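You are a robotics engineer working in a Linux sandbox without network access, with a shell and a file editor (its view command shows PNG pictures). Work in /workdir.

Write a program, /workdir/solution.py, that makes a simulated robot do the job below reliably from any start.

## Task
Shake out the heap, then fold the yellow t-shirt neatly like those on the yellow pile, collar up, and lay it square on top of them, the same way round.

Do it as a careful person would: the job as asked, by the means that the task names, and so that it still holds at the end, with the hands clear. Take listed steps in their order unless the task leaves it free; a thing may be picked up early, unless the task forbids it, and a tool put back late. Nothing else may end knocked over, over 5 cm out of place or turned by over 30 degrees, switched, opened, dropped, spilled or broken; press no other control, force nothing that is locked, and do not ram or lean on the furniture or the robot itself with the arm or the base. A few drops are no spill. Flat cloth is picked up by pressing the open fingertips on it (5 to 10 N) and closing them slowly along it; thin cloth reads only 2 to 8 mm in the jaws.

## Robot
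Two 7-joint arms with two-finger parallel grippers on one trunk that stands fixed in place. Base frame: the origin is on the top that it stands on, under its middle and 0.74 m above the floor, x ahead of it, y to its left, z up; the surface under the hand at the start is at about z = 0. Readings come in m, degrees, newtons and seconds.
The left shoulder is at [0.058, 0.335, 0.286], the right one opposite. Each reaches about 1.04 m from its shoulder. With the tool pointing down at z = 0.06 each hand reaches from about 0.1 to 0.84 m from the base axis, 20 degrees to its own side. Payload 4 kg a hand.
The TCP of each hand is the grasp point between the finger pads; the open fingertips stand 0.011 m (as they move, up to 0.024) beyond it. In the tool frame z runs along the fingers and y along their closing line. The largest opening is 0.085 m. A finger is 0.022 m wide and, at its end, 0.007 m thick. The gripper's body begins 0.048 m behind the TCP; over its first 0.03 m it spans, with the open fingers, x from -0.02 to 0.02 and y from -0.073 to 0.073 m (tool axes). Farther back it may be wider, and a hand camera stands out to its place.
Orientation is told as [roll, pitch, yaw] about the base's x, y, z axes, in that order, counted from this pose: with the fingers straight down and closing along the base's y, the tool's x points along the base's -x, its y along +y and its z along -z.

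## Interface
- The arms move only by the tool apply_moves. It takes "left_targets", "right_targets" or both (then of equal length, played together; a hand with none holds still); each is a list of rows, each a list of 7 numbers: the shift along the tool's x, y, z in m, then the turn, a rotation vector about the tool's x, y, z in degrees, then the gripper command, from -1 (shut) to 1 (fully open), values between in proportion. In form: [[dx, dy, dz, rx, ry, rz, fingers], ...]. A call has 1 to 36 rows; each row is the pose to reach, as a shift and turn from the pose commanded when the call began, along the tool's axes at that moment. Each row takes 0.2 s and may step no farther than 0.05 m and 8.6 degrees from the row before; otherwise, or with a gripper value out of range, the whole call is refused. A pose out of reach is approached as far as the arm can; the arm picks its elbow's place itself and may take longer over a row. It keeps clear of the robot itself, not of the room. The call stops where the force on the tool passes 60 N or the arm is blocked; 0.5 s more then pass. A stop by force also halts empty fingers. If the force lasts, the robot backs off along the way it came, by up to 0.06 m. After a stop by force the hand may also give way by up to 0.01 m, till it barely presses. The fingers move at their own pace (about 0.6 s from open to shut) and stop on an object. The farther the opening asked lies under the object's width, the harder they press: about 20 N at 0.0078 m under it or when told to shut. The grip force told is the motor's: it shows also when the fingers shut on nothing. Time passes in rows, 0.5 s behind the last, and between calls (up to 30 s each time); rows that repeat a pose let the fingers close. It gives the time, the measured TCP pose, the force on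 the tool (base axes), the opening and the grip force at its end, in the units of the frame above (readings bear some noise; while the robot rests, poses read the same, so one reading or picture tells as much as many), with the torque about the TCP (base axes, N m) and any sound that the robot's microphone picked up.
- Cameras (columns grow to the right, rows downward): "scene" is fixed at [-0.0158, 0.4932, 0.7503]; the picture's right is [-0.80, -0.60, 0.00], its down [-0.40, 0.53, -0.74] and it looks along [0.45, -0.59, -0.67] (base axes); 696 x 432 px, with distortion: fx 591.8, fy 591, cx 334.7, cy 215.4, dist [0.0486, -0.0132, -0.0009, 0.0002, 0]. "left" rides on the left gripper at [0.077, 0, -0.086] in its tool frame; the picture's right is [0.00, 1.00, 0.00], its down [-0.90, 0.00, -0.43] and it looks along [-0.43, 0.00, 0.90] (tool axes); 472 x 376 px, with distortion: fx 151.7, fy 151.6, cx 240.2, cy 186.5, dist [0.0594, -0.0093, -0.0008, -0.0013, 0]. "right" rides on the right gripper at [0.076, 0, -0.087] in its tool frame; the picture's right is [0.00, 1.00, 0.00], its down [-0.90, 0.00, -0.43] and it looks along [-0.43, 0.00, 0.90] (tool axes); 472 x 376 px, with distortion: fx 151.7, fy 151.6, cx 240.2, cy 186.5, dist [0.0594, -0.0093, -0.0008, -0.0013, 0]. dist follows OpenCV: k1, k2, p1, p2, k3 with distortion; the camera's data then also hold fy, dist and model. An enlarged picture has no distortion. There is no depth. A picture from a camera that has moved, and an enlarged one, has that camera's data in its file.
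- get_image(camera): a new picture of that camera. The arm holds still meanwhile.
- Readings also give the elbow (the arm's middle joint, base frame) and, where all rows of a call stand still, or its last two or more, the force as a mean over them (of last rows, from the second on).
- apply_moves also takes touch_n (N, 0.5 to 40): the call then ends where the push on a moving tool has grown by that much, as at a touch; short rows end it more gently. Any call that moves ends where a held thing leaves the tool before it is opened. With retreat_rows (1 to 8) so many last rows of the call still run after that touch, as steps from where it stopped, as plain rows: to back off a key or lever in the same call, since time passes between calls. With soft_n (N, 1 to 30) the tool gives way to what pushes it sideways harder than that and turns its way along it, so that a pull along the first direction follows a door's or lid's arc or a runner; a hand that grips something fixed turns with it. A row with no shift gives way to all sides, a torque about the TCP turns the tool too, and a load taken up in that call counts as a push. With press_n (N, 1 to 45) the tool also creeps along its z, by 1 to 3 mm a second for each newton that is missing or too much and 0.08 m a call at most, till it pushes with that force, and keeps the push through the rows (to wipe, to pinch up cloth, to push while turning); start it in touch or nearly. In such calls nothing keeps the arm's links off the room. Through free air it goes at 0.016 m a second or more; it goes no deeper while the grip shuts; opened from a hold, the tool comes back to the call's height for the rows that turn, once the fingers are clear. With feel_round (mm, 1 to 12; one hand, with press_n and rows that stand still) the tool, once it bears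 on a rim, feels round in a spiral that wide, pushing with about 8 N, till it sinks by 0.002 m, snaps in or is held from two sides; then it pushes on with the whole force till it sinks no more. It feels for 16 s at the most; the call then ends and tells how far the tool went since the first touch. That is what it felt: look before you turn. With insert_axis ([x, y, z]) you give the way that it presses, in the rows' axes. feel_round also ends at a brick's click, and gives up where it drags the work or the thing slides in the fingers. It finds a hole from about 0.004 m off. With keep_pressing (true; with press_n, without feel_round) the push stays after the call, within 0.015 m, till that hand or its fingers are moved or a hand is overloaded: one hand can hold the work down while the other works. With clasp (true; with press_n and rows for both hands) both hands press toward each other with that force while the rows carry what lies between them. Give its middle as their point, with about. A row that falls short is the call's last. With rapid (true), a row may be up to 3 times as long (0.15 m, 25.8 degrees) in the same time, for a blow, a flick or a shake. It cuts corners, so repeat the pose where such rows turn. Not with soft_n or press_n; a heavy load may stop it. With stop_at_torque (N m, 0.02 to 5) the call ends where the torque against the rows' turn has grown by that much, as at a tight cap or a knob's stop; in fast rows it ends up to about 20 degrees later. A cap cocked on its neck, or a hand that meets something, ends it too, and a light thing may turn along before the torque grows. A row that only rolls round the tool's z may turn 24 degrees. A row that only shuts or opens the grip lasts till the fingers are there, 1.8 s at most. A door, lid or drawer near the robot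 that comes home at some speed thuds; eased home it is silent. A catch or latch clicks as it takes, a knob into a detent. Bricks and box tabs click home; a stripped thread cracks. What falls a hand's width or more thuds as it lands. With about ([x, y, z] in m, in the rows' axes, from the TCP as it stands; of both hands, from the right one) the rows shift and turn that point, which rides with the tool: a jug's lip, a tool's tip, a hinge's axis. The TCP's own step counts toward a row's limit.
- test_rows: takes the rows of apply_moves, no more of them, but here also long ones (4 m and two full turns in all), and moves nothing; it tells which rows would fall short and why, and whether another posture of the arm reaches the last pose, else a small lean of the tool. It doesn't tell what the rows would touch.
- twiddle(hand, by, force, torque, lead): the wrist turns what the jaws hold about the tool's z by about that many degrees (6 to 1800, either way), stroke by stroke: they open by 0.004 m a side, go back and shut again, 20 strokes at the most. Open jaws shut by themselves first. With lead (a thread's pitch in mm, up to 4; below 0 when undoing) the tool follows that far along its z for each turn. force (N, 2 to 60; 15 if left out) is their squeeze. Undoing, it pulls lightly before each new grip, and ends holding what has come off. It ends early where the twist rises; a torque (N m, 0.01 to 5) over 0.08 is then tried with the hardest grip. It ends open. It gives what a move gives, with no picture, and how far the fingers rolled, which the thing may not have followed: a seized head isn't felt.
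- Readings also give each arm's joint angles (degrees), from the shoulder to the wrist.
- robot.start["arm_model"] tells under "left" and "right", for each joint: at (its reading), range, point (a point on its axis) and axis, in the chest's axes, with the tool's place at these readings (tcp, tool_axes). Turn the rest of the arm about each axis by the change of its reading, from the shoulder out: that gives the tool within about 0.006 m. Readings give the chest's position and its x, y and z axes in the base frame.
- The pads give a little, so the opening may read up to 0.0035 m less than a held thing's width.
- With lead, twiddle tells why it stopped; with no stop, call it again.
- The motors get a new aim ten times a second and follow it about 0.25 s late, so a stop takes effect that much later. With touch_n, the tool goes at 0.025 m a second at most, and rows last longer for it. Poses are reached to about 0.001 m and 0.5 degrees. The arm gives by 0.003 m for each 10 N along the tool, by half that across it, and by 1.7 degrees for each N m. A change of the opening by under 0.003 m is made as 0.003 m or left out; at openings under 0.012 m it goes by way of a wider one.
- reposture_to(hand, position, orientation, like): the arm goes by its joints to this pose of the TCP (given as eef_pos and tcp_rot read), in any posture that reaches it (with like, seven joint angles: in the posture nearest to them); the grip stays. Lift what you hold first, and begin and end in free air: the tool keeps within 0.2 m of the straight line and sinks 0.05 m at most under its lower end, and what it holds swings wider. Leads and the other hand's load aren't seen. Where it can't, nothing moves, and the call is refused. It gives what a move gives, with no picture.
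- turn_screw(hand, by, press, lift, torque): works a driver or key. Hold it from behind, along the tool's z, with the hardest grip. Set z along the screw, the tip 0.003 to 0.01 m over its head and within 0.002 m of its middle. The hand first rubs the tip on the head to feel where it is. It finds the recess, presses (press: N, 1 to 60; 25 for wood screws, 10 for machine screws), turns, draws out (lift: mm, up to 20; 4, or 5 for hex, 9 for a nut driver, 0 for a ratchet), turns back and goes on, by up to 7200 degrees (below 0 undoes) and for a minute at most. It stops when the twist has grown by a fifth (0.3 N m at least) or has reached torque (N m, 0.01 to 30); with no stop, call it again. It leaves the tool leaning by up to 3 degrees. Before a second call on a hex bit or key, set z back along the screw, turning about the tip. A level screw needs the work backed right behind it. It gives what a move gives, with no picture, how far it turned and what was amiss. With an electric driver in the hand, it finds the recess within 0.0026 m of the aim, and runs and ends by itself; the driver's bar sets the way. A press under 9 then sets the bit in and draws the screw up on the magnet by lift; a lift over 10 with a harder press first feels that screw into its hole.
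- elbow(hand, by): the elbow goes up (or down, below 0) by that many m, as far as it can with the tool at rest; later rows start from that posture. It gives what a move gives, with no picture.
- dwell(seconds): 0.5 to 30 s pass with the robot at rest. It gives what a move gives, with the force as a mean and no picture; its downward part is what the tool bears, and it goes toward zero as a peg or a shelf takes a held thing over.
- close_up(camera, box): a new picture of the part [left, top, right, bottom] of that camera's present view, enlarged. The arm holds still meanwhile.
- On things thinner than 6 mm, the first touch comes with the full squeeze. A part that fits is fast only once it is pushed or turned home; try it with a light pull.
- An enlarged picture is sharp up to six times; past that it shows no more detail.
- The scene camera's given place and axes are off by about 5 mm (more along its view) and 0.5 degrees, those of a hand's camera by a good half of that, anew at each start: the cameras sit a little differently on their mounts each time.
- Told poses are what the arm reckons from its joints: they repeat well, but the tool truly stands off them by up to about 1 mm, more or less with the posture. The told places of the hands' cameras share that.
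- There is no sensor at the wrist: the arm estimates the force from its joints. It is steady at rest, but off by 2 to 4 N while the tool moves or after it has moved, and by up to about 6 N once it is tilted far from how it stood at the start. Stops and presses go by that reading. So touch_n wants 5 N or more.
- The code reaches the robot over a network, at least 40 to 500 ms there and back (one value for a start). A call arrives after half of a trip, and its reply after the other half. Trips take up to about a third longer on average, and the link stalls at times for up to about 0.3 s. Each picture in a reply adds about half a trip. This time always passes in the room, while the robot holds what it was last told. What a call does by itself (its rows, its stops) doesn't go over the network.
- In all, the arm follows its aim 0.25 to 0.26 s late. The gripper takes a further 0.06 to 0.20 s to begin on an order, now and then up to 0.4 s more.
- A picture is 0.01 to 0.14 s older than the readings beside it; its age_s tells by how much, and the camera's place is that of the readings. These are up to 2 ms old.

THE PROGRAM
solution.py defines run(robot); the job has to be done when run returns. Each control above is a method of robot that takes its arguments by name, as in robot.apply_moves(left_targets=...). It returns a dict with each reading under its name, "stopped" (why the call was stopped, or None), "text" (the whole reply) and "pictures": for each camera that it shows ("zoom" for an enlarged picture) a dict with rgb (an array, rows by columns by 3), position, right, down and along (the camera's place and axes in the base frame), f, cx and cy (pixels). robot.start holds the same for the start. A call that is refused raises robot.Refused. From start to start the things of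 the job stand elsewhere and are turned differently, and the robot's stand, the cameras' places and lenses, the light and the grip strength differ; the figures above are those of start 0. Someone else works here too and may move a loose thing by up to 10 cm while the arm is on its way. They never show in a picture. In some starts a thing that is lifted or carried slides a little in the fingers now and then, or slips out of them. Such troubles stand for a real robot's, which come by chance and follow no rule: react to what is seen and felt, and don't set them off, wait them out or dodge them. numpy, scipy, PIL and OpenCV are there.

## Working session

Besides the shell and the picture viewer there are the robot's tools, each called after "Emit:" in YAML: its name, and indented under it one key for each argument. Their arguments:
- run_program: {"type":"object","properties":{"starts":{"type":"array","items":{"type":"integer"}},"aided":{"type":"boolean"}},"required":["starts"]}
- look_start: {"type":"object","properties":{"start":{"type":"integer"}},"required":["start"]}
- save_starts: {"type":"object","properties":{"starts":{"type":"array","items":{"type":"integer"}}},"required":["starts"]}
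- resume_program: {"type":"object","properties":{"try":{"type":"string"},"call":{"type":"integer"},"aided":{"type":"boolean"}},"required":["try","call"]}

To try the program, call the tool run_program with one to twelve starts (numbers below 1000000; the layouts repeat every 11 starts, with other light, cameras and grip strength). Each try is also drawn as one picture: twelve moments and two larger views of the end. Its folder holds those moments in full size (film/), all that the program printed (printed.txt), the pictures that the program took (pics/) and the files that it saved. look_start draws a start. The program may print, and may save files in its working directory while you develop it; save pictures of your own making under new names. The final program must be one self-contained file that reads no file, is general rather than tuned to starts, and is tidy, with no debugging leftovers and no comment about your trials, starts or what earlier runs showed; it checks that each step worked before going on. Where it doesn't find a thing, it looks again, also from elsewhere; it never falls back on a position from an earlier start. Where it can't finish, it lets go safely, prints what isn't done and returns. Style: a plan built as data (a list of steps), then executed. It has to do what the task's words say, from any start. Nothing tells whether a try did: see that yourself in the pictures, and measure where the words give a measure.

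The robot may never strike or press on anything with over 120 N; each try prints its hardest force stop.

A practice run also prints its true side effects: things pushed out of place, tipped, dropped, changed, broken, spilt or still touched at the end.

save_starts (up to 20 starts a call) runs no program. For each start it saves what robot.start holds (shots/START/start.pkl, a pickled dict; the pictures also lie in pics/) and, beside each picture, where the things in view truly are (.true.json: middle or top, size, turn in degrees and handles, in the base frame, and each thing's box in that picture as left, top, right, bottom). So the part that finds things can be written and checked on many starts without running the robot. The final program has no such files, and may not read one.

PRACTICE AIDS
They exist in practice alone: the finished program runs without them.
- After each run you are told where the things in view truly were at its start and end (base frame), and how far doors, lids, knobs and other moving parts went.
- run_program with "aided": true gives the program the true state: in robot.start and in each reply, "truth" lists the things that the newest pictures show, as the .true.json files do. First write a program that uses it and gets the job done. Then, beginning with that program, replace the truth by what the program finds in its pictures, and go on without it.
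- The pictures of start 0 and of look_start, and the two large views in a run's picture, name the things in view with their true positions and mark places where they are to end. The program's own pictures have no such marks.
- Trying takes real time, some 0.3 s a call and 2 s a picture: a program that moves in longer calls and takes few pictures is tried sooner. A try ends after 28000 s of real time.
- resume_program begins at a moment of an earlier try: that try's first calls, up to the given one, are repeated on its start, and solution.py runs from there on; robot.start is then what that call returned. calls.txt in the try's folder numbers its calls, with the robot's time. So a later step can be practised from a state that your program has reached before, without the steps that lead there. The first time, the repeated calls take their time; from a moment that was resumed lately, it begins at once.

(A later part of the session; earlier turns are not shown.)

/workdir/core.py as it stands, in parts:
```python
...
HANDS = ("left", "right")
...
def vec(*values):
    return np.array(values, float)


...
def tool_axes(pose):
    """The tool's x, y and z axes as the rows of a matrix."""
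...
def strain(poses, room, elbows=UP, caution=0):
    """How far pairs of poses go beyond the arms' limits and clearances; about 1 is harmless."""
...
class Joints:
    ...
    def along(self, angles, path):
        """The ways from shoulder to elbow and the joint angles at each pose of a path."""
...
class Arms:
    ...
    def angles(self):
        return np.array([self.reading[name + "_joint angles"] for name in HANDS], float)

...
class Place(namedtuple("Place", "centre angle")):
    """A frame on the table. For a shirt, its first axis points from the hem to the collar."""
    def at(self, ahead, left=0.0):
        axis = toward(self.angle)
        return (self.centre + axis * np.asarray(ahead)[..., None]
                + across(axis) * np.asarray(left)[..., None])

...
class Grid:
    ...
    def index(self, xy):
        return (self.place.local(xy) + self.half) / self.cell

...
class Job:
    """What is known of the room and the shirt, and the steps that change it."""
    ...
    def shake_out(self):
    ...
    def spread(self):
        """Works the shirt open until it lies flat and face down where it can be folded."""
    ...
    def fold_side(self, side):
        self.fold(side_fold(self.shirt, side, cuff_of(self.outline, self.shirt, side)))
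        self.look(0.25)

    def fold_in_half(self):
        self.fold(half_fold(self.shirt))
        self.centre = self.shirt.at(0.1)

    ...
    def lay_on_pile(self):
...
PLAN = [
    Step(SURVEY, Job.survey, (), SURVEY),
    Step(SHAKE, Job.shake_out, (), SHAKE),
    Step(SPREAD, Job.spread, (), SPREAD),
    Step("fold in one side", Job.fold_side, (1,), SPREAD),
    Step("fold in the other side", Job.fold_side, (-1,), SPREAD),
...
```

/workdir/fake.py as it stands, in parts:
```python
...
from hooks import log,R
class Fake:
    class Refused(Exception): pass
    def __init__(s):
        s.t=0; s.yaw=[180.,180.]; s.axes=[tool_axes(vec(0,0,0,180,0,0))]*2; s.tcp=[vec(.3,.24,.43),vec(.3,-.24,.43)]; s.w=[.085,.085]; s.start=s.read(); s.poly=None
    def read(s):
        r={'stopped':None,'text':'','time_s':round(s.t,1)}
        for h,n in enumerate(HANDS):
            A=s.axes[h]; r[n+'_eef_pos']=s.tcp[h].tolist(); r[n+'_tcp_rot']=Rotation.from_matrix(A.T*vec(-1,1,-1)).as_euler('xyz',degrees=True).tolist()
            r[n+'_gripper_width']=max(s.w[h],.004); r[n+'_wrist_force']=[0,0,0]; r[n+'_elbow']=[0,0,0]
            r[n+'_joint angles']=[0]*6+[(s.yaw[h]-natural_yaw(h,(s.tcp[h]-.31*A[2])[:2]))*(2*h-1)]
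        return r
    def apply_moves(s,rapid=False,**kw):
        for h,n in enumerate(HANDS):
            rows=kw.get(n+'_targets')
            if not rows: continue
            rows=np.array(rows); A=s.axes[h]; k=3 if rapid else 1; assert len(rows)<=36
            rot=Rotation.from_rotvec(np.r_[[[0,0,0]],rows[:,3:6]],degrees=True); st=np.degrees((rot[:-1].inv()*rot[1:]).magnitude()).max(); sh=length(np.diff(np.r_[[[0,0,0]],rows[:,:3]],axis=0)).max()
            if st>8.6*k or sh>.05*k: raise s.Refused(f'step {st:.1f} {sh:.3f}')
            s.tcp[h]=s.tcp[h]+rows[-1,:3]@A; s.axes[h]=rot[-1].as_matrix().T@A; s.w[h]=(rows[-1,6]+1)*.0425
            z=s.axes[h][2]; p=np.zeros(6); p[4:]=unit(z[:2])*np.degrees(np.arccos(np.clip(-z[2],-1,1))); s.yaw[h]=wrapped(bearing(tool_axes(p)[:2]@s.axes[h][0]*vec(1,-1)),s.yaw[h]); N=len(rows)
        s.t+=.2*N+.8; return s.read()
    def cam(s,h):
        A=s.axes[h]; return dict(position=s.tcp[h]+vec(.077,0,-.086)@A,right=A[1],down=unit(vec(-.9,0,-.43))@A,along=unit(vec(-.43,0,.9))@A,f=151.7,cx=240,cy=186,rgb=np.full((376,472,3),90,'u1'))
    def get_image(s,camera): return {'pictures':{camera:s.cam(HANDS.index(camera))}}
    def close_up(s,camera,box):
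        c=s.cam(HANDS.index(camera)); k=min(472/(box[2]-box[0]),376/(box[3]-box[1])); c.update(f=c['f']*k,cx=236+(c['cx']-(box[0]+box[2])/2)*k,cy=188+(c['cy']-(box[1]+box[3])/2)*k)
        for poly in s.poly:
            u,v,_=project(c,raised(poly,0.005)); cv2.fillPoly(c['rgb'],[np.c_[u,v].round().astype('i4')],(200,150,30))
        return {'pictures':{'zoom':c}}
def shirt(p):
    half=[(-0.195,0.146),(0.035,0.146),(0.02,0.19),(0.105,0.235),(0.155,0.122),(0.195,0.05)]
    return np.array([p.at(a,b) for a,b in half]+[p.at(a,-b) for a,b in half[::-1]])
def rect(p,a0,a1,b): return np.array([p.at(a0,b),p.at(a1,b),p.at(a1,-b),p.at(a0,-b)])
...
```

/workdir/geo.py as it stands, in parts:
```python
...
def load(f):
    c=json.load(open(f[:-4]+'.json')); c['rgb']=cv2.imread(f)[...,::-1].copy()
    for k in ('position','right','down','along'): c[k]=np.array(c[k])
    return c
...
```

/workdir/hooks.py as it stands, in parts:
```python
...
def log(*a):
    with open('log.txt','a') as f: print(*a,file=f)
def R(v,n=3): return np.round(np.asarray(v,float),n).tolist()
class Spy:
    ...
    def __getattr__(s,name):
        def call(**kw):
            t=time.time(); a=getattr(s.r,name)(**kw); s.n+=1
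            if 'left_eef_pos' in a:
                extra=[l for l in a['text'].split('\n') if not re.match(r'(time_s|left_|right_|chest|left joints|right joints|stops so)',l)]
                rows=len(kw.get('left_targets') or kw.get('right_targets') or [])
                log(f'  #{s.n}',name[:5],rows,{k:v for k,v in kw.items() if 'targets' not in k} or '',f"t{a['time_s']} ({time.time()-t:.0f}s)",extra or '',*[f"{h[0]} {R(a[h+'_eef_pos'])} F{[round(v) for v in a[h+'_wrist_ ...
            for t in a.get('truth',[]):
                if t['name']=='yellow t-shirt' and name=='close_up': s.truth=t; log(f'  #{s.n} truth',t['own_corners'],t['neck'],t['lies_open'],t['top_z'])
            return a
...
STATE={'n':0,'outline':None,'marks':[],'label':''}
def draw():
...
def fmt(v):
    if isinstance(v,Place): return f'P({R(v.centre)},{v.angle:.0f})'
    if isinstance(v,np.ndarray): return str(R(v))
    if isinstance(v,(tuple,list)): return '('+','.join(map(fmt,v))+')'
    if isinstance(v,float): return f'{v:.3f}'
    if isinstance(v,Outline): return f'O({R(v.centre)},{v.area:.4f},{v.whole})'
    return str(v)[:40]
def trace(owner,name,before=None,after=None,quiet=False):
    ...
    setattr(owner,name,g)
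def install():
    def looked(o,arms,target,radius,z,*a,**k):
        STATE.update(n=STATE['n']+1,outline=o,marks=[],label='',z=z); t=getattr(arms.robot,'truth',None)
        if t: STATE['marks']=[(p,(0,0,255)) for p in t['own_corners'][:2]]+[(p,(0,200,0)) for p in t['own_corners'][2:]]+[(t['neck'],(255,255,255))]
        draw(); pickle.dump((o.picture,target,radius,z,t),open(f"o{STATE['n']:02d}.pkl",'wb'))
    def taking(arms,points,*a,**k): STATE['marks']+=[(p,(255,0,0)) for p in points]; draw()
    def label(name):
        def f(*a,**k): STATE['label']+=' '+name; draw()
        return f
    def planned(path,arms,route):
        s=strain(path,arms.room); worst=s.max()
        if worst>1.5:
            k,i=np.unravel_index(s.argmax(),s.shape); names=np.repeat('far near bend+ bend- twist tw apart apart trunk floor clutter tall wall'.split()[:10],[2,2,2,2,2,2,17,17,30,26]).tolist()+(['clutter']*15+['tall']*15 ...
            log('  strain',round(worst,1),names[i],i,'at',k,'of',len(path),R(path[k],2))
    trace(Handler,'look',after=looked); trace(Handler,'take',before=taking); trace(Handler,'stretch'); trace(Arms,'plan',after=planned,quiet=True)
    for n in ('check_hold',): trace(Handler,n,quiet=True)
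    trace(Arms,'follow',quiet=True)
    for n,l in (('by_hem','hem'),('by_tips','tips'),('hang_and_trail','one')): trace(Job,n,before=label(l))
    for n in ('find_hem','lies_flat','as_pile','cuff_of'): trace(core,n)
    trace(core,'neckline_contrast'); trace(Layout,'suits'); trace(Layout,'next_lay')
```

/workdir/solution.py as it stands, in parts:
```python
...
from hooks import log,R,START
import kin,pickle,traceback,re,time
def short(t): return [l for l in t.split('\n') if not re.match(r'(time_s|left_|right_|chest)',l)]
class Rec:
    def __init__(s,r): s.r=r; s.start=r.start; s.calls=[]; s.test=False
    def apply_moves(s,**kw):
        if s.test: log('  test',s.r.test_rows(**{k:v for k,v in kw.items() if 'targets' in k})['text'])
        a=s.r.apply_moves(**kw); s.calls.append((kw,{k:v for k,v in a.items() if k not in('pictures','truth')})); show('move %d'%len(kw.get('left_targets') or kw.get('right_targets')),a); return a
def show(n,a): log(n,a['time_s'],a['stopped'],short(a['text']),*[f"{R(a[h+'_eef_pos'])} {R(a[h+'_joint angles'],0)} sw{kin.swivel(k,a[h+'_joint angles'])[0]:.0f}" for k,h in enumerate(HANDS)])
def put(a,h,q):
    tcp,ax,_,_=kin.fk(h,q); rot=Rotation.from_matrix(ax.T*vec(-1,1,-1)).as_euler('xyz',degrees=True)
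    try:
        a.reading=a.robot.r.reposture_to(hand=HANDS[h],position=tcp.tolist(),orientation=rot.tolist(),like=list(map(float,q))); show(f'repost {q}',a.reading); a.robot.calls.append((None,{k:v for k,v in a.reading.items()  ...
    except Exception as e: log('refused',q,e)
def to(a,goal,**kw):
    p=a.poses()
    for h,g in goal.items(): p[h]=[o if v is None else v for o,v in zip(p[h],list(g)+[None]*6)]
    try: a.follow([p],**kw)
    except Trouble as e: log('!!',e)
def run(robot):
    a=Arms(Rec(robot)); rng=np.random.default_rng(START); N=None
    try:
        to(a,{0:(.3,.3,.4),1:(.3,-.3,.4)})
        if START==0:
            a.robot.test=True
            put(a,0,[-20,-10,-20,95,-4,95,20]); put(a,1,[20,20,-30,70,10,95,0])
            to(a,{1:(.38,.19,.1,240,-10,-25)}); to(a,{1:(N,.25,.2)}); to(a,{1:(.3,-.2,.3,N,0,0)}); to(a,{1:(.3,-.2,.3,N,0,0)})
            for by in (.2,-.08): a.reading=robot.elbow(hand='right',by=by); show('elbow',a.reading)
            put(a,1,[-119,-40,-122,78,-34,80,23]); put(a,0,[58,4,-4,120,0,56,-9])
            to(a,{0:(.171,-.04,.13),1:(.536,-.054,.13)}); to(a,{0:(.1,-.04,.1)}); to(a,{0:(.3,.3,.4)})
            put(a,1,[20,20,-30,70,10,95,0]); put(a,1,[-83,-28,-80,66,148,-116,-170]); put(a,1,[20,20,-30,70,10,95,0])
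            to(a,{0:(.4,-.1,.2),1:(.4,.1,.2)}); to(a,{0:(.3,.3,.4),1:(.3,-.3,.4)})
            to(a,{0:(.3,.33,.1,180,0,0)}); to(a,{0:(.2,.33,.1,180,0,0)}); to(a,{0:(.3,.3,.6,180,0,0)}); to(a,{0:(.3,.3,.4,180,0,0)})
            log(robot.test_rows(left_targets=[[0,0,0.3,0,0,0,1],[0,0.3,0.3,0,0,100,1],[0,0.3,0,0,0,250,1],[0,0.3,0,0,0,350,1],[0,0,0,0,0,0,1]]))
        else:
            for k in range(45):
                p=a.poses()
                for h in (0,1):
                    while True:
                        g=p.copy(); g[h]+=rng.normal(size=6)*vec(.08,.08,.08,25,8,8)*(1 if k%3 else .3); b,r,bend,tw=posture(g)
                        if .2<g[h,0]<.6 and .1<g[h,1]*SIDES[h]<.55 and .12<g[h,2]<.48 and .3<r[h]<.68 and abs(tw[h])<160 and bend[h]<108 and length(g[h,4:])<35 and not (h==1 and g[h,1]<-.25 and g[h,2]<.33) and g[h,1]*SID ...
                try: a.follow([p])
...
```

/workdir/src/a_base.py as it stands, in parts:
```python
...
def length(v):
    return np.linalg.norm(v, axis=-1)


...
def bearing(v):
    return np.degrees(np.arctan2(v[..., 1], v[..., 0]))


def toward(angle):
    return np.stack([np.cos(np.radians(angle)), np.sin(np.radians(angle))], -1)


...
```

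View /workdir/tmp/m.png

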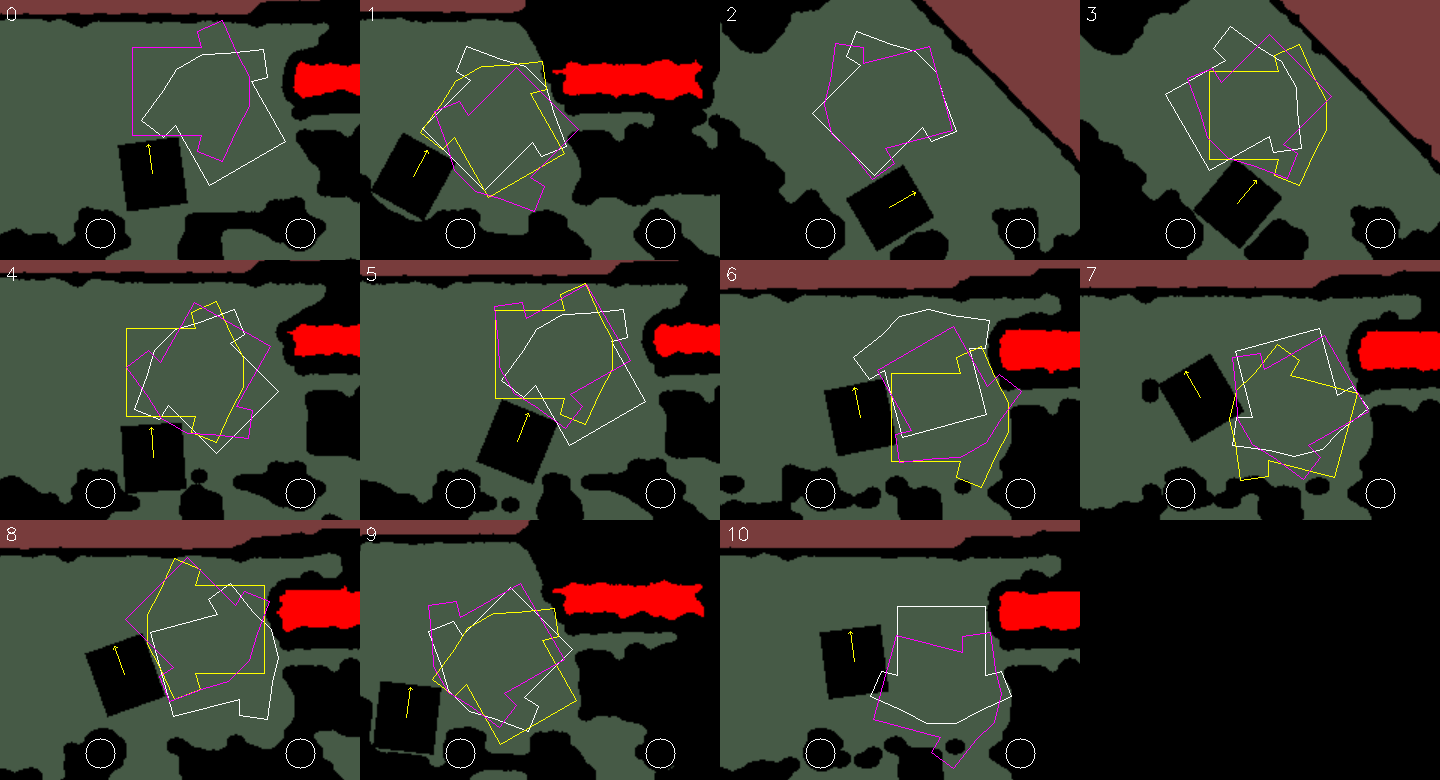

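```bash
cd /workdir && cat kin.py && python3 - <<'EOF'
import pickle
s=pickle.load(open('shots/0/start.pkl','rb'))
print(s.keys()); print(s['arm_model']['left']['range'], s['arm_model']['right']['range'])
EOF
ls shots; ls runs/017_start44
```

```text
import pickle,numpy as np
from scipy.spatial.transform import Rotation as Rot
from core import *
M=pickle.load(open('/workdir/shots/0/start.pkl','rb'))['arm_model']; CH=vec(0,0,0.2859)
def fk(h,q):
    m=M[HANDS[h]]; R=np.eye(3); t=np.zeros(3); P=[];A=[]
    for j in range(7):
        p=R@vec(*m['point'][j])+t; a=R@unit(vec(*m['axis'][j])); P.append(p+CH); A.append(a)
        r=Rot.from_rotvec(a*np.radians(q[j]-m['at'][j])).as_matrix(); R=r@R; t=r@(t-p)+p
    return R@vec(*m['tcp'])+t+CH,(R@np.array(m['tool_axes']).T).T,np.array(P),np.array(A)
def swivel(h,q):
    tcp,ax,P,A=fk(h,q); S=P[1];E=P[3];W=P[5]; out=unit(W-S); up=unit(vec(0,0,1)-out*out[2]); side=np.cross(up,out)
    return np.degrees(np.arctan2((E-S)@side,(E-S)@up)),length(W-S),np.degrees(np.arcsin(out[2]))
if __name__=='__main__':
    import re,sys
    for h in (0,1):
        tcp,ax,P,A=fk(h,[0]*7); print(tcp.round(3),ax.round(2).tolist()); print(P.round(3).tolist()); print(A.round(2).tolist())
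    for d in sys.argv[1:]:
        print(d)
        for l in open(d+'/log.txt'):
            m=re.findall(r'[lr] (\[[^\]]*\]) F\S* w\S* J(\[[^\]]*\])',l)
            if m:
                o=l.split()[0]
                for h in (0,1):
                    q=eval(m[h][1]); s=swivel(h,q); o+=f' | {m[h][0]} sw{s[0]:4.0f} r{s[1]:.2f} el{s[2]:3.0f} J{m[h][1]}'
                print(o)
dict_keys(['stopped', 'text', 'time_s', 'left_eef_pos', 'left_tcp_rot', 'left_wrist_force', 'left_wrist_torque', 'left_gripper_width', 'left_grasp_force', 'left_joint angles', 'left_elbow', 'right_eef_pos', 'right_tcp_rot', 'right_wrist_force', 'right_wrist_torque', 'right_gripper_width', 'right_grasp_force', 'right_joint angles', 'right_elbow', 'chest position', 'chest axes', 'pictures', 'arm_model'])
[[-175.0, 175.0], [-126.0, 126.0], [-175.0, 175.0], [2.0, 145.0], [-175.0, 175.0], [-117.0, 117.0], [-175.0, 175.0]] [[-175.0, 175.0], [-126.0, 126.0], [-175.0, 175.0], [2.0, 145.0], [-175.0, 175.0], [-117.0, 117.0], [-175.0, 175.0]]
0
1
10
2
3
4
5
6
7
8
9
calls.txt
film
film.png
log.txt
o01.pkl
o02.pkl
o03.pkl
o04.pkl
o05.pkl
pics
printed.txt
solution.py
v01.png
v02.png
v03.png
v04.png
v05.png
```

```bash
cd /workdir && python3 - <<'EOF'
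s=open('hooks.py').read()
a=s.index('def install():')
s=s[:a]+'''NAMES=np.repeat('far near bend+ bend- twist tw cross apartL apartR trunk floor'.split(),[2,2,2,2,2,2,1,20,20,32,28]).tolist()+(['clutter']*16+['tall']*16+['wall']*16)*2
def install():
    def looked(o,arms,target,radius,z,*a,**k):
        STATE.update(n=STATE['n']+1,outline=o,marks=[],label='',z=z); t=getattr(arms.robot,'truth',None)
        if t: STATE['marks']=[(p,(0,0,255)) for p in t['own_corners'][:2]]+[(p,(0,200,0)) for p in t['own_corners'][2:]]+[(t['neck'],(255,255,255))]
        draw(); pickle.dump((o.picture,target,radius,z,t),open(f"o{STATE['n']:02d}.pkl",'wb'))
    def taking(arms,points,grip,hold):
        STATE['marks']+=[(p,(255,0,0)) for p in points]
        STATE['label']+=' '+('one' if len(points)==1 else 'tips' if grip.outward is None else 'edge')+f'{hold.cost:.0f}'; draw()
    def planned(r,arms,route,caution):
        path,stages,worst=r
        if worst>1.5:
            el,ang=arms.joints.along(arms.angles(),path); s=strain(path,arms.room,el)
            k,i=np.unravel_index(s.argmax(),s.shape)
            log('  strain',round(worst,1),NAMES[i],i,'at',k,'of',len(path),R(path[k],2),'Jmax',R(abs(ang).max(0),0) if abs(ang).max()>160 else '')
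    trace(Handler,'look',after=looked); trace(Handler,'take',before=taking); trace(Handler,'stretch'); trace(Arms,'plan',after=planned,quiet=True)
    for n in ('check_hold',): trace(Handler,n,quiet=True)
    for n in ('follow','go','play'): trace(Arms,n,quiet=True)
    trace(Job,'put_down'); trace(Job,'take',quiet=True)
    for n in ('find_hem','face_of','as_pile','cuff_of','neckline_contrast'): trace(core,n)
    trace(Layout,'suits'); trace(Layout,'next_lay')
    def surveyed(r,job): pickle.dump((job.arms.room,job.pile,job.centre,job.layout),open('room.pkl','wb')); log('zone',fmt(job.layout.zone))
    trace(Job,'survey',after=surveyed,quiet=True)
    for i,st in enumerate(core.PLAN):
        def act(job,*a,st=st):
            log('== STEP',st.name,'t',job.arms.reading['time_s'])
            try: getattr(job,st.action.__name__)(*a)
            except Exception as e: log('!! STEP',st.name,repr(e)); print('!!',st.name[:12],str(e)[:60]); raise
        core.PLAN[i]=st._replace(action=act)
'''
s=s.replace("not re.match(r'(time_s|left_|right_|chest|left joints|right joints|stops so)',l)","not re.match(r'(time_s|left_|right_|chest|left joints|right joints|stops so)',l) and l")
open('hooks.py','w').write(s)

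s=open('fake.py').read()
a=s.index('class Fake:'); b=s.index('    def cam(s,h):')
s=s[:a]+'''import kin
LIM=vec(175,126,175,145,175,117,175)
def jac(h,q):
    tcp,ax,P,A=kin.fk(h,q); return tcp,ax,np.r_[np.cross(A,tcp-P).T,A.T]
def ik(h,q,p,A,n=3):
    q=np.array(q,float)
    for it in range(n):
        t,ax,J=jac(h,q); e=np.r_[p-t,Rotation.from_matrix(A.T@ax).as_rotvec()]
        d=np.degrees(J.T@np.linalg.solve(J@J.T+1e-5*np.eye(6),e)); q+=d*min(1,25/abs(d).max())
    return q
class Fake:
    class Refused(Exception): pass
    def __init__(s):
        s.t=0; s.axes=[tool_axes(vec(0,0,0,180,0,0))]*2; s.tcp=[vec(.3,.24,.43),vec(.3,-.24,.43)]; s.w=[.085,.085]; s.poly=None
        s.q=[ik(h,vec(20,-10,0,95,0,95,0),s.tcp[h],s.axes[h],20) for h in (0,1)]
        s.start=s.read(); s.start.update({'arm_model':kin.M,'chest position':[0,0,.2859]})
    def read(s,text=''):
        r={'stopped':None,'text':text,'time_s':round(s.t,1)}
        for h,n in enumerate(HANDS):
            A=s.axes[h]; r[n+'_eef_pos']=s.tcp[h].tolist(); r[n+'_tcp_rot']=Rotation.from_matrix(A.T*vec(-1,1,-1)).as_euler('xyz',degrees=True).tolist()
            r[n+'_gripper_width']=max(s.w[h],.004); r[n+'_wrist_force']=[0,0,0]; r[n+'_elbow']=kin.fk(h,s.q[h])[2][3].tolist()
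            r[n+'_joint angles']=s.q[h].tolist()
        return r
    def apply_moves(s,rapid=False,**kw):
        rows={h:np.array(kw[n+'_targets']) for h,n in enumerate(HANDS) if kw.get(n+'_targets')}; k=3 if rapid else 1
        for h,r in rows.items():
            assert len(r)<=36
            rot=Rotation.from_rotvec(np.r_[[[0,0,0]],r[:,3:6]],degrees=True); st=np.degrees((rot[:-1].inv()*rot[1:]).magnitude()).max(); sh=length(np.diff(np.r_[[[0,0,0]],r[:,:3]],axis=0)).max()
            if st>8.6*k or sh>.05*k: raise s.Refused(f'step {st:.1f} {sh:.3f}')
        P0,A0=list(s.tcp),list(s.axes); s.t+=.8
        for i in range(len(r)):
            s.t+=.2
            for h,r in rows.items():
                p=P0[h]+r[i,:3]@A0[h]; A=Rotation.from_rotvec(r[i,3:6],degrees=True).as_matrix().T@A0[h]
                Am=(Rotation.from_matrix([s.axes[h],A]).mean()).as_matrix()
                q=ik(h,ik(h,s.q[h],(p+s.tcp[h])/2,Am,2),p,A,2)
                if (abs(q)>LIM).any() or length(kin.fk(h,q)[0]-p)>.004: return s.read(f'{HANDS[h]} hand out of reach row {i} J{np.argmax(abs(q)-LIM)+1} {R(q,0)}')
                s.q[h],s.tcp[h],s.axes[h]=q,p,A; s.w[h]=(r[i,6]+1)*.0425
        return s.read()
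    def elbow(s,hand,by):
        h=HANDS.index(hand); z=lambda q:kin.fk(h,q)[2][3][2]; goal=z(s.q[h])+by; s.t+=3
        for _ in range(80):
            nv=np.linalg.svd(jac(h,s.q[h])[2])[2][-1]; q=max((ik(h,s.q[h]+nv*d,s.tcp[h],s.axes[h],1) for d in (3,-3)),key=z)
            if z(q)<=z(s.q[h]) or z(s.q[h])>goal or (abs(q)>LIM).any(): break
            s.q[h]=q
        return s.read()
    def reposture_to(s,hand,position,orientation,like):
        h=HANDS.index(hand); s.q[h]=ik(h,like,s.tcp[h],s.axes[h],30); s.t+=8; return s.read()
'''+s[b:]
a=s.index("if __name__=='__main__':")
s=s[:a]+'''if __name__=='__main__':
    hooks.install(); rooms=pickle.load(open('/workdir/tmp/rooms.pkl','rb'))
    for k in map(int,sys.argv[1:]):
      for face in (0,1):
        if os.path.exists('log.txt'): os.remove('log.txt')
        room,pile,heap=rooms[k]; f=Fake(); job=Job(hooks.Spy(f)); job.arms.room=room; job.pile=Place(*pile); job.centre=heap; job.layout=L=pickle.load(open(f'/workdir/tmp/lay{k}.pkl','rb')); z=L.zone
        f.poly=[rect(Place(heap,0),-.07,.07,.07)]; n=[0]; F=[face]; lay=job.lift_and_lay; nl=L.next_lay
        def nl2(p,fc):
            r=nl(p,fc); F[0]^=int(r[3]); return r
        L.next_lay=nl2; core.face_of=lambda o,p: None if n[0]==4 else F[0]
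        def lay2(*c):
            lay(*c); n[0]+=1
            if n[0]<=1: p=rect(z,.03,.11,.17)
            if n[0]==2: p=rect(z,.03,.11,.22)
            if n[0]==3: p=np.array([z.at(.13,.22),z.at(.13,-.22),z.at(-.14,.05)])
            if n[0]==4: p=shirt(Place(z.at(-.02),z.angle))
            if n[0]>4: p=job.left_at; b=bearing(job.centre-p.mean(0)); p=shirt(Place(p.mean(0)+toward(b)*.183,b))
            f.poly=[p]
        job.lift_and_lay=lay2
        try:
            job.shake_out(); job.spread(); job.fold_side(1); job.fold_side(-1); job.fold_in_half(); f.poly=[rect(job.shirt,0,.19,.09),rect(job.pile,-.09,.09,.09)]; job.lay_on_pile(); res='ok'
        except (Trouble,Fake.Refused) as e: res=repr(e)
        print('layout',k,'face',face,'t',round(f.t),'lays',n[0],res,flush=True); os.system(f"cp log.txt ../fake_{k}_{face}.txt; grep -E '^> take|strain|^!|out of reach|elbow|repos' log.txt | cut -c1-170 | grep -B1 -E 'strain|^!|out of|elbow|repos' | grep -v '^--' | sed -E 's/ l \\\\[.*//'")
'''
open('fake.py','w').write(s)
EOF
export OMP_NUM_THREADS=1 OPENBLAS_NUM_THREADS=1; time (python3 fake.py 0 > tmp/fa.txt 2>&1 & python3 fake.py 6 > tmp/fb.txt 2>&1; wait); cat tmp/fa.txt tmp/fb.txt
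```

```text
layout 0 face 0 t 134 lays 5 Trouble('there is no clear way for the arms')
> take [[0.645, -0.194], [0.394, 0.142]] (None,0.040,0,0.000,0.600,7) (6.011,(1,0),(None,None)) 
  strain 1.7 tall 177 at 8 of 13 [[0.32, 0.11, 0.14, 139.0, -10.28, -5.71], [0.54, -0.27, 0.14, 186.27, 5.19, -41.65]] Jmax 
> take [[0.333, -0.08], [0.663, -0.169]] (None,0.040,0,0.000,0.600,7) (6.231,(0,1),(None,None)) 
  strain 1.6 tall 177 at 8 of 13 [[0.32, 0.11, 0.14, 138.92, -10.3, -5.79], [0.54, -0.27, 0.14, 186.93, 5.04, -40.73]] Jmax 
> take [[0.23, -0.042], [0.361, -0.267]] ([-0.868, -0.496],0.036,0,0.000,0.600,7) (15.626,(0,1),(119.742,299.742)) 
  strain 2.2 bend- 7 at 11 of 12 [[0.21, -0.05, 0.01, 119.65, -0.17, 0.28], [0.35, -0.28, 0.01, 299.16, 4.1, -7.53]] Jmax 
> take [[0.645, 0.207], [0.726, -0.053]] ([1.0, 0.0],0.036,0,0.000,0.600,7) (92.262,(0,1),(90.000,270.000)) 
  strain 5.6 wall 197 at 11 of 12 [[0.66, 0.21, 0.01, 90.11, 0.0, 0.24], [0.74, -0.05, 0.01, 269.38, 7.86, 1.14]] Jmax 
  #62 elbow 0 {'hand': 'left', 'by': np.float64(0.014620977626779498)} t134.4 (0s) 
  strain 5.6 wall 197 at 11 of 12 [[0.66, 0.21, 0.01, 90.13, 0.0, 0.37], [0.74, -0.05, 0.01, 269.38, 7.86, 1.14]] Jmax 
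! go Trouble('there is no clear way for the arms')
layout 0 face 1 t 189 lays 6 Trouble('there is no clear way for the arms')
> take [[0.645, -0.194], [0.394, 0.142]] (None,0.040,0,0.000,0.600,7) (6.011,(1,0),(None,None)) 
  strain 1.7 tall 177 at 8 of 13 [[0.32, 0.11, 0.14, 139.0, -10.28, -5.71], [0.54, -0.27, 0.14, 186.27, 5.19, -41.65]] Jmax 
> take [[0.333, -0.08], [0.663, -0.169]] (None,0.040,0,0.000,0.600,7) (6.231,(0,1),(None,None)) 
  strain 1.6 tall 177 at 8 of 13 [[0.32, 0.11, 0.14, 138.92, -10.3, -5.79], [0.54, -0.27, 0.14, 186.93, 5.04, -40.73]] Jmax 
> take [[0.23, -0.042], [0.361, -0.267]] ([-0.868, -0.496],0.036,0,0.000,0.600,7) (15.626,(0,1),(119.742,299.742)) 
  strain 2.2 bend- 7 at 11 of 12 [[0.21, -0.05, 0.01, 119.65, -0.17, 0.28], [0.35, -0.28, 0.01, 299.16, 4.1, -7.53]] Jmax 
> take [[0.659, 0.199], [0.399, 0.199]] ([-0.0, 1.0],0.036,0,0.000,0.600,7) (25.258,(1,0),(360.000,180.000)) 
  strain 3.6 apartL 28 at 11 of 14 [[0.66, 0.12, 0.08, 27.67, 27.37, 5.88], [0.4, 0.12, 0.08, 186.23, 22.21, -1.39]] Jmax 
  strain 3.6 far 1 at 2 of 3 [[0.65, 0.21, 0.11, 29.85, 32.38, 13.44], [0.39, 0.21, 0.11, 185.43, 12.22, -18.4]] Jmax 
  #72 elbow 0 {'hand': 'left', 'by': np.float64(0.02078415001269951)} t164.4 (0s) 
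  #76 repos 0 {'hand': 'left', 'position': [0.2724787735635612, 0.37867169659341615, 0.40572601038513256], 'orientation': [-0.4580145877074424, -0.744643616213455, -176.1
> take [[0.645, 0.209], [0.729, -0.056]] ([1.0, 0.0],0.036,0,0.000,0.600,7) (102.597,(0,1),(90.001,270.001)) 
  strain 2.1 wall 193 at 11 of 12 [[0.66, 0.21, 0.0, 90.7, 0.0, -7.67], [0.75, -0.06, 0.01, 310.99, 27.95, -29.88]] Jmax 
  strain 10.8 twist 8 at 7 of 9 [[0.59, 0.21, 0.03, 92.55, 31.81, 7.67], [0.51, -0.06, 0.06, 269.26, 27.07, -3.09]] Jmax 
! go Trouble('there is no clear way for the arms')
layout 6 face 0 t 283 lays 7 ok
> take [[0.568, -0.22], [0.508, 0.195]] (None,0.040,0,0.000,0.600,7) (23.210,(1,0),(None,None)) 
  strain 3.1 tall 177 at 8 of 13 [[0.38, 0.17, 0.14, 151.0, -10.1, -3.06], [0.49, -0.25, 0.14, 212.88, 14.19, -61.97]] Jmax 
> take [[0.34, -0.016], [0.637, -0.189]] (None,0.040,0,0.000,0.600,7) (24.524,(0,1),(None,None)) 
  strain 3.2 tall 177 at 8 of 13 [[0.38, 0.17, 0.14, 151.13, -10.12, -3.1], [0.49, -0.25, 0.14, 212.53, 14.25, -63.45]] Jmax 
> take [[0.253, 0.046], [0.321, -0.205]] ([-0.966, -0.259],0.036,0,0.000,0.600,7) (3.040,(0,1),(104.991,284.991)) 
  #59 repos 0 {'hand': 'right', 'position': [0.3781202057947768, -0.1319928166317245, 0.4726747518513153], 'orientation': [0.732897618629174, 0.05993287837903522, -57.492
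> take [[0.44, 0.069], [0.18, 0.071]] ([-0.0, 1.0],0.036,0,0.000,0.600,7) (2.678,(1,0),(180.006,180.006)) 
  strain 2.5 trunk 68 at 1 of 12 [[0.18, 0.05, 0.06, 180.47, -11.62, -4.62], [0.44, 0.05, 0.06, 180.06, -2.11, 0.33]] Jmax 
  #77 elbow 0 {'hand': 'left', 'by': np.float64(0.12921579013657347)} t175.0 (0s) 
  #86 repos 0 {'hand': 'left', 'position': [0.27005070838352463, 0.37921469409708086, 0.4040645434660297], 'orientation': [-0.23141377067598146, 0.03312491183773518, -178
> take [[0.582, -0.091], [0.396, -0.295]] ([0.504, -0.863],0.036,0,0.000,0.600,7) (29.054,(0,1),(210.294,210.294)) 
  strain 3.3 bend- 7 at 13 of 14 [[0.59, -0.11, 0.0, 210.08, -0.2, -0.14], [0.4, -0.31, 0.01, 225.25, 12.42, 10.47]] Jmax 
> take [[0.465, 0.109], [0.198, 0.049]] ([-0.504, 0.863],0.036,0,0.000,0.600,7) (0.807,(0,1),(210.294,210.294)) 
  #103 repos 0 {'hand': 'right', 'position': [0.32910075376134684, -0.1130150049069384, 0.4514986964630764], 'orientation': [-0.04004201502872973, -0.016809192286580073, 
layout 6 face 1 t 206 lays 5 ok
> take [[0.568, -0.22], [0.508, 0.195]] (None,0.040,0,0.000,0.600,7) (23.210,(1,0),(None,None)) 
  strain 3.1 tall 177 at 8 of 13 [[0.38, 0.17, 0.14, 151.0, -10.1, -3.06], [0.49, -0.25, 0.14, 212.88, 14.19, -61.97]] Jmax 
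> take [[0.34, -0.016], [0.637, -0.189]] (None,0.040,0,0.000,0.600,7) (24.524,(0,1),(None,None)) 
  strain 3.2 tall 177 at 8 of 13 [[0.38, 0.17, 0.14, 151.13, -10.12, -3.1], [0.49, -0.25, 0.14, 212.53, 14.25, -63.45]] Jmax 
> take [[0.253, 0.046], [0.321, -0.205]] ([-0.966, -0.259],0.036,0,0.000,0.600,7) (3.040,(0,1),(104.991,284.991)) 
  #59 repos 0 {'hand': 'right', 'position': [0.3781202057947768, -0.1319928166317245, 0.4726747518513153], 'orientation': [0.732897618629174, 0.05993287837903522, -57.492
> take [[0.582, -0.092], [0.395, -0.298]] ([0.5, -0.866],0.036,0,0.000,0.600,7) (27.586,(0,1),(210.024,210.024)) 
  strain 4.9 bend- 7 at 13 of 14 [[0.59, -0.11, 0.0, 209.8, -0.13, -0.1], [0.4, -0.31, 0.01, 221.62, 11.84, 6.23]] Jmax 
real	0m17.769s
user	0m29.912s
sys	0m0.480s
```

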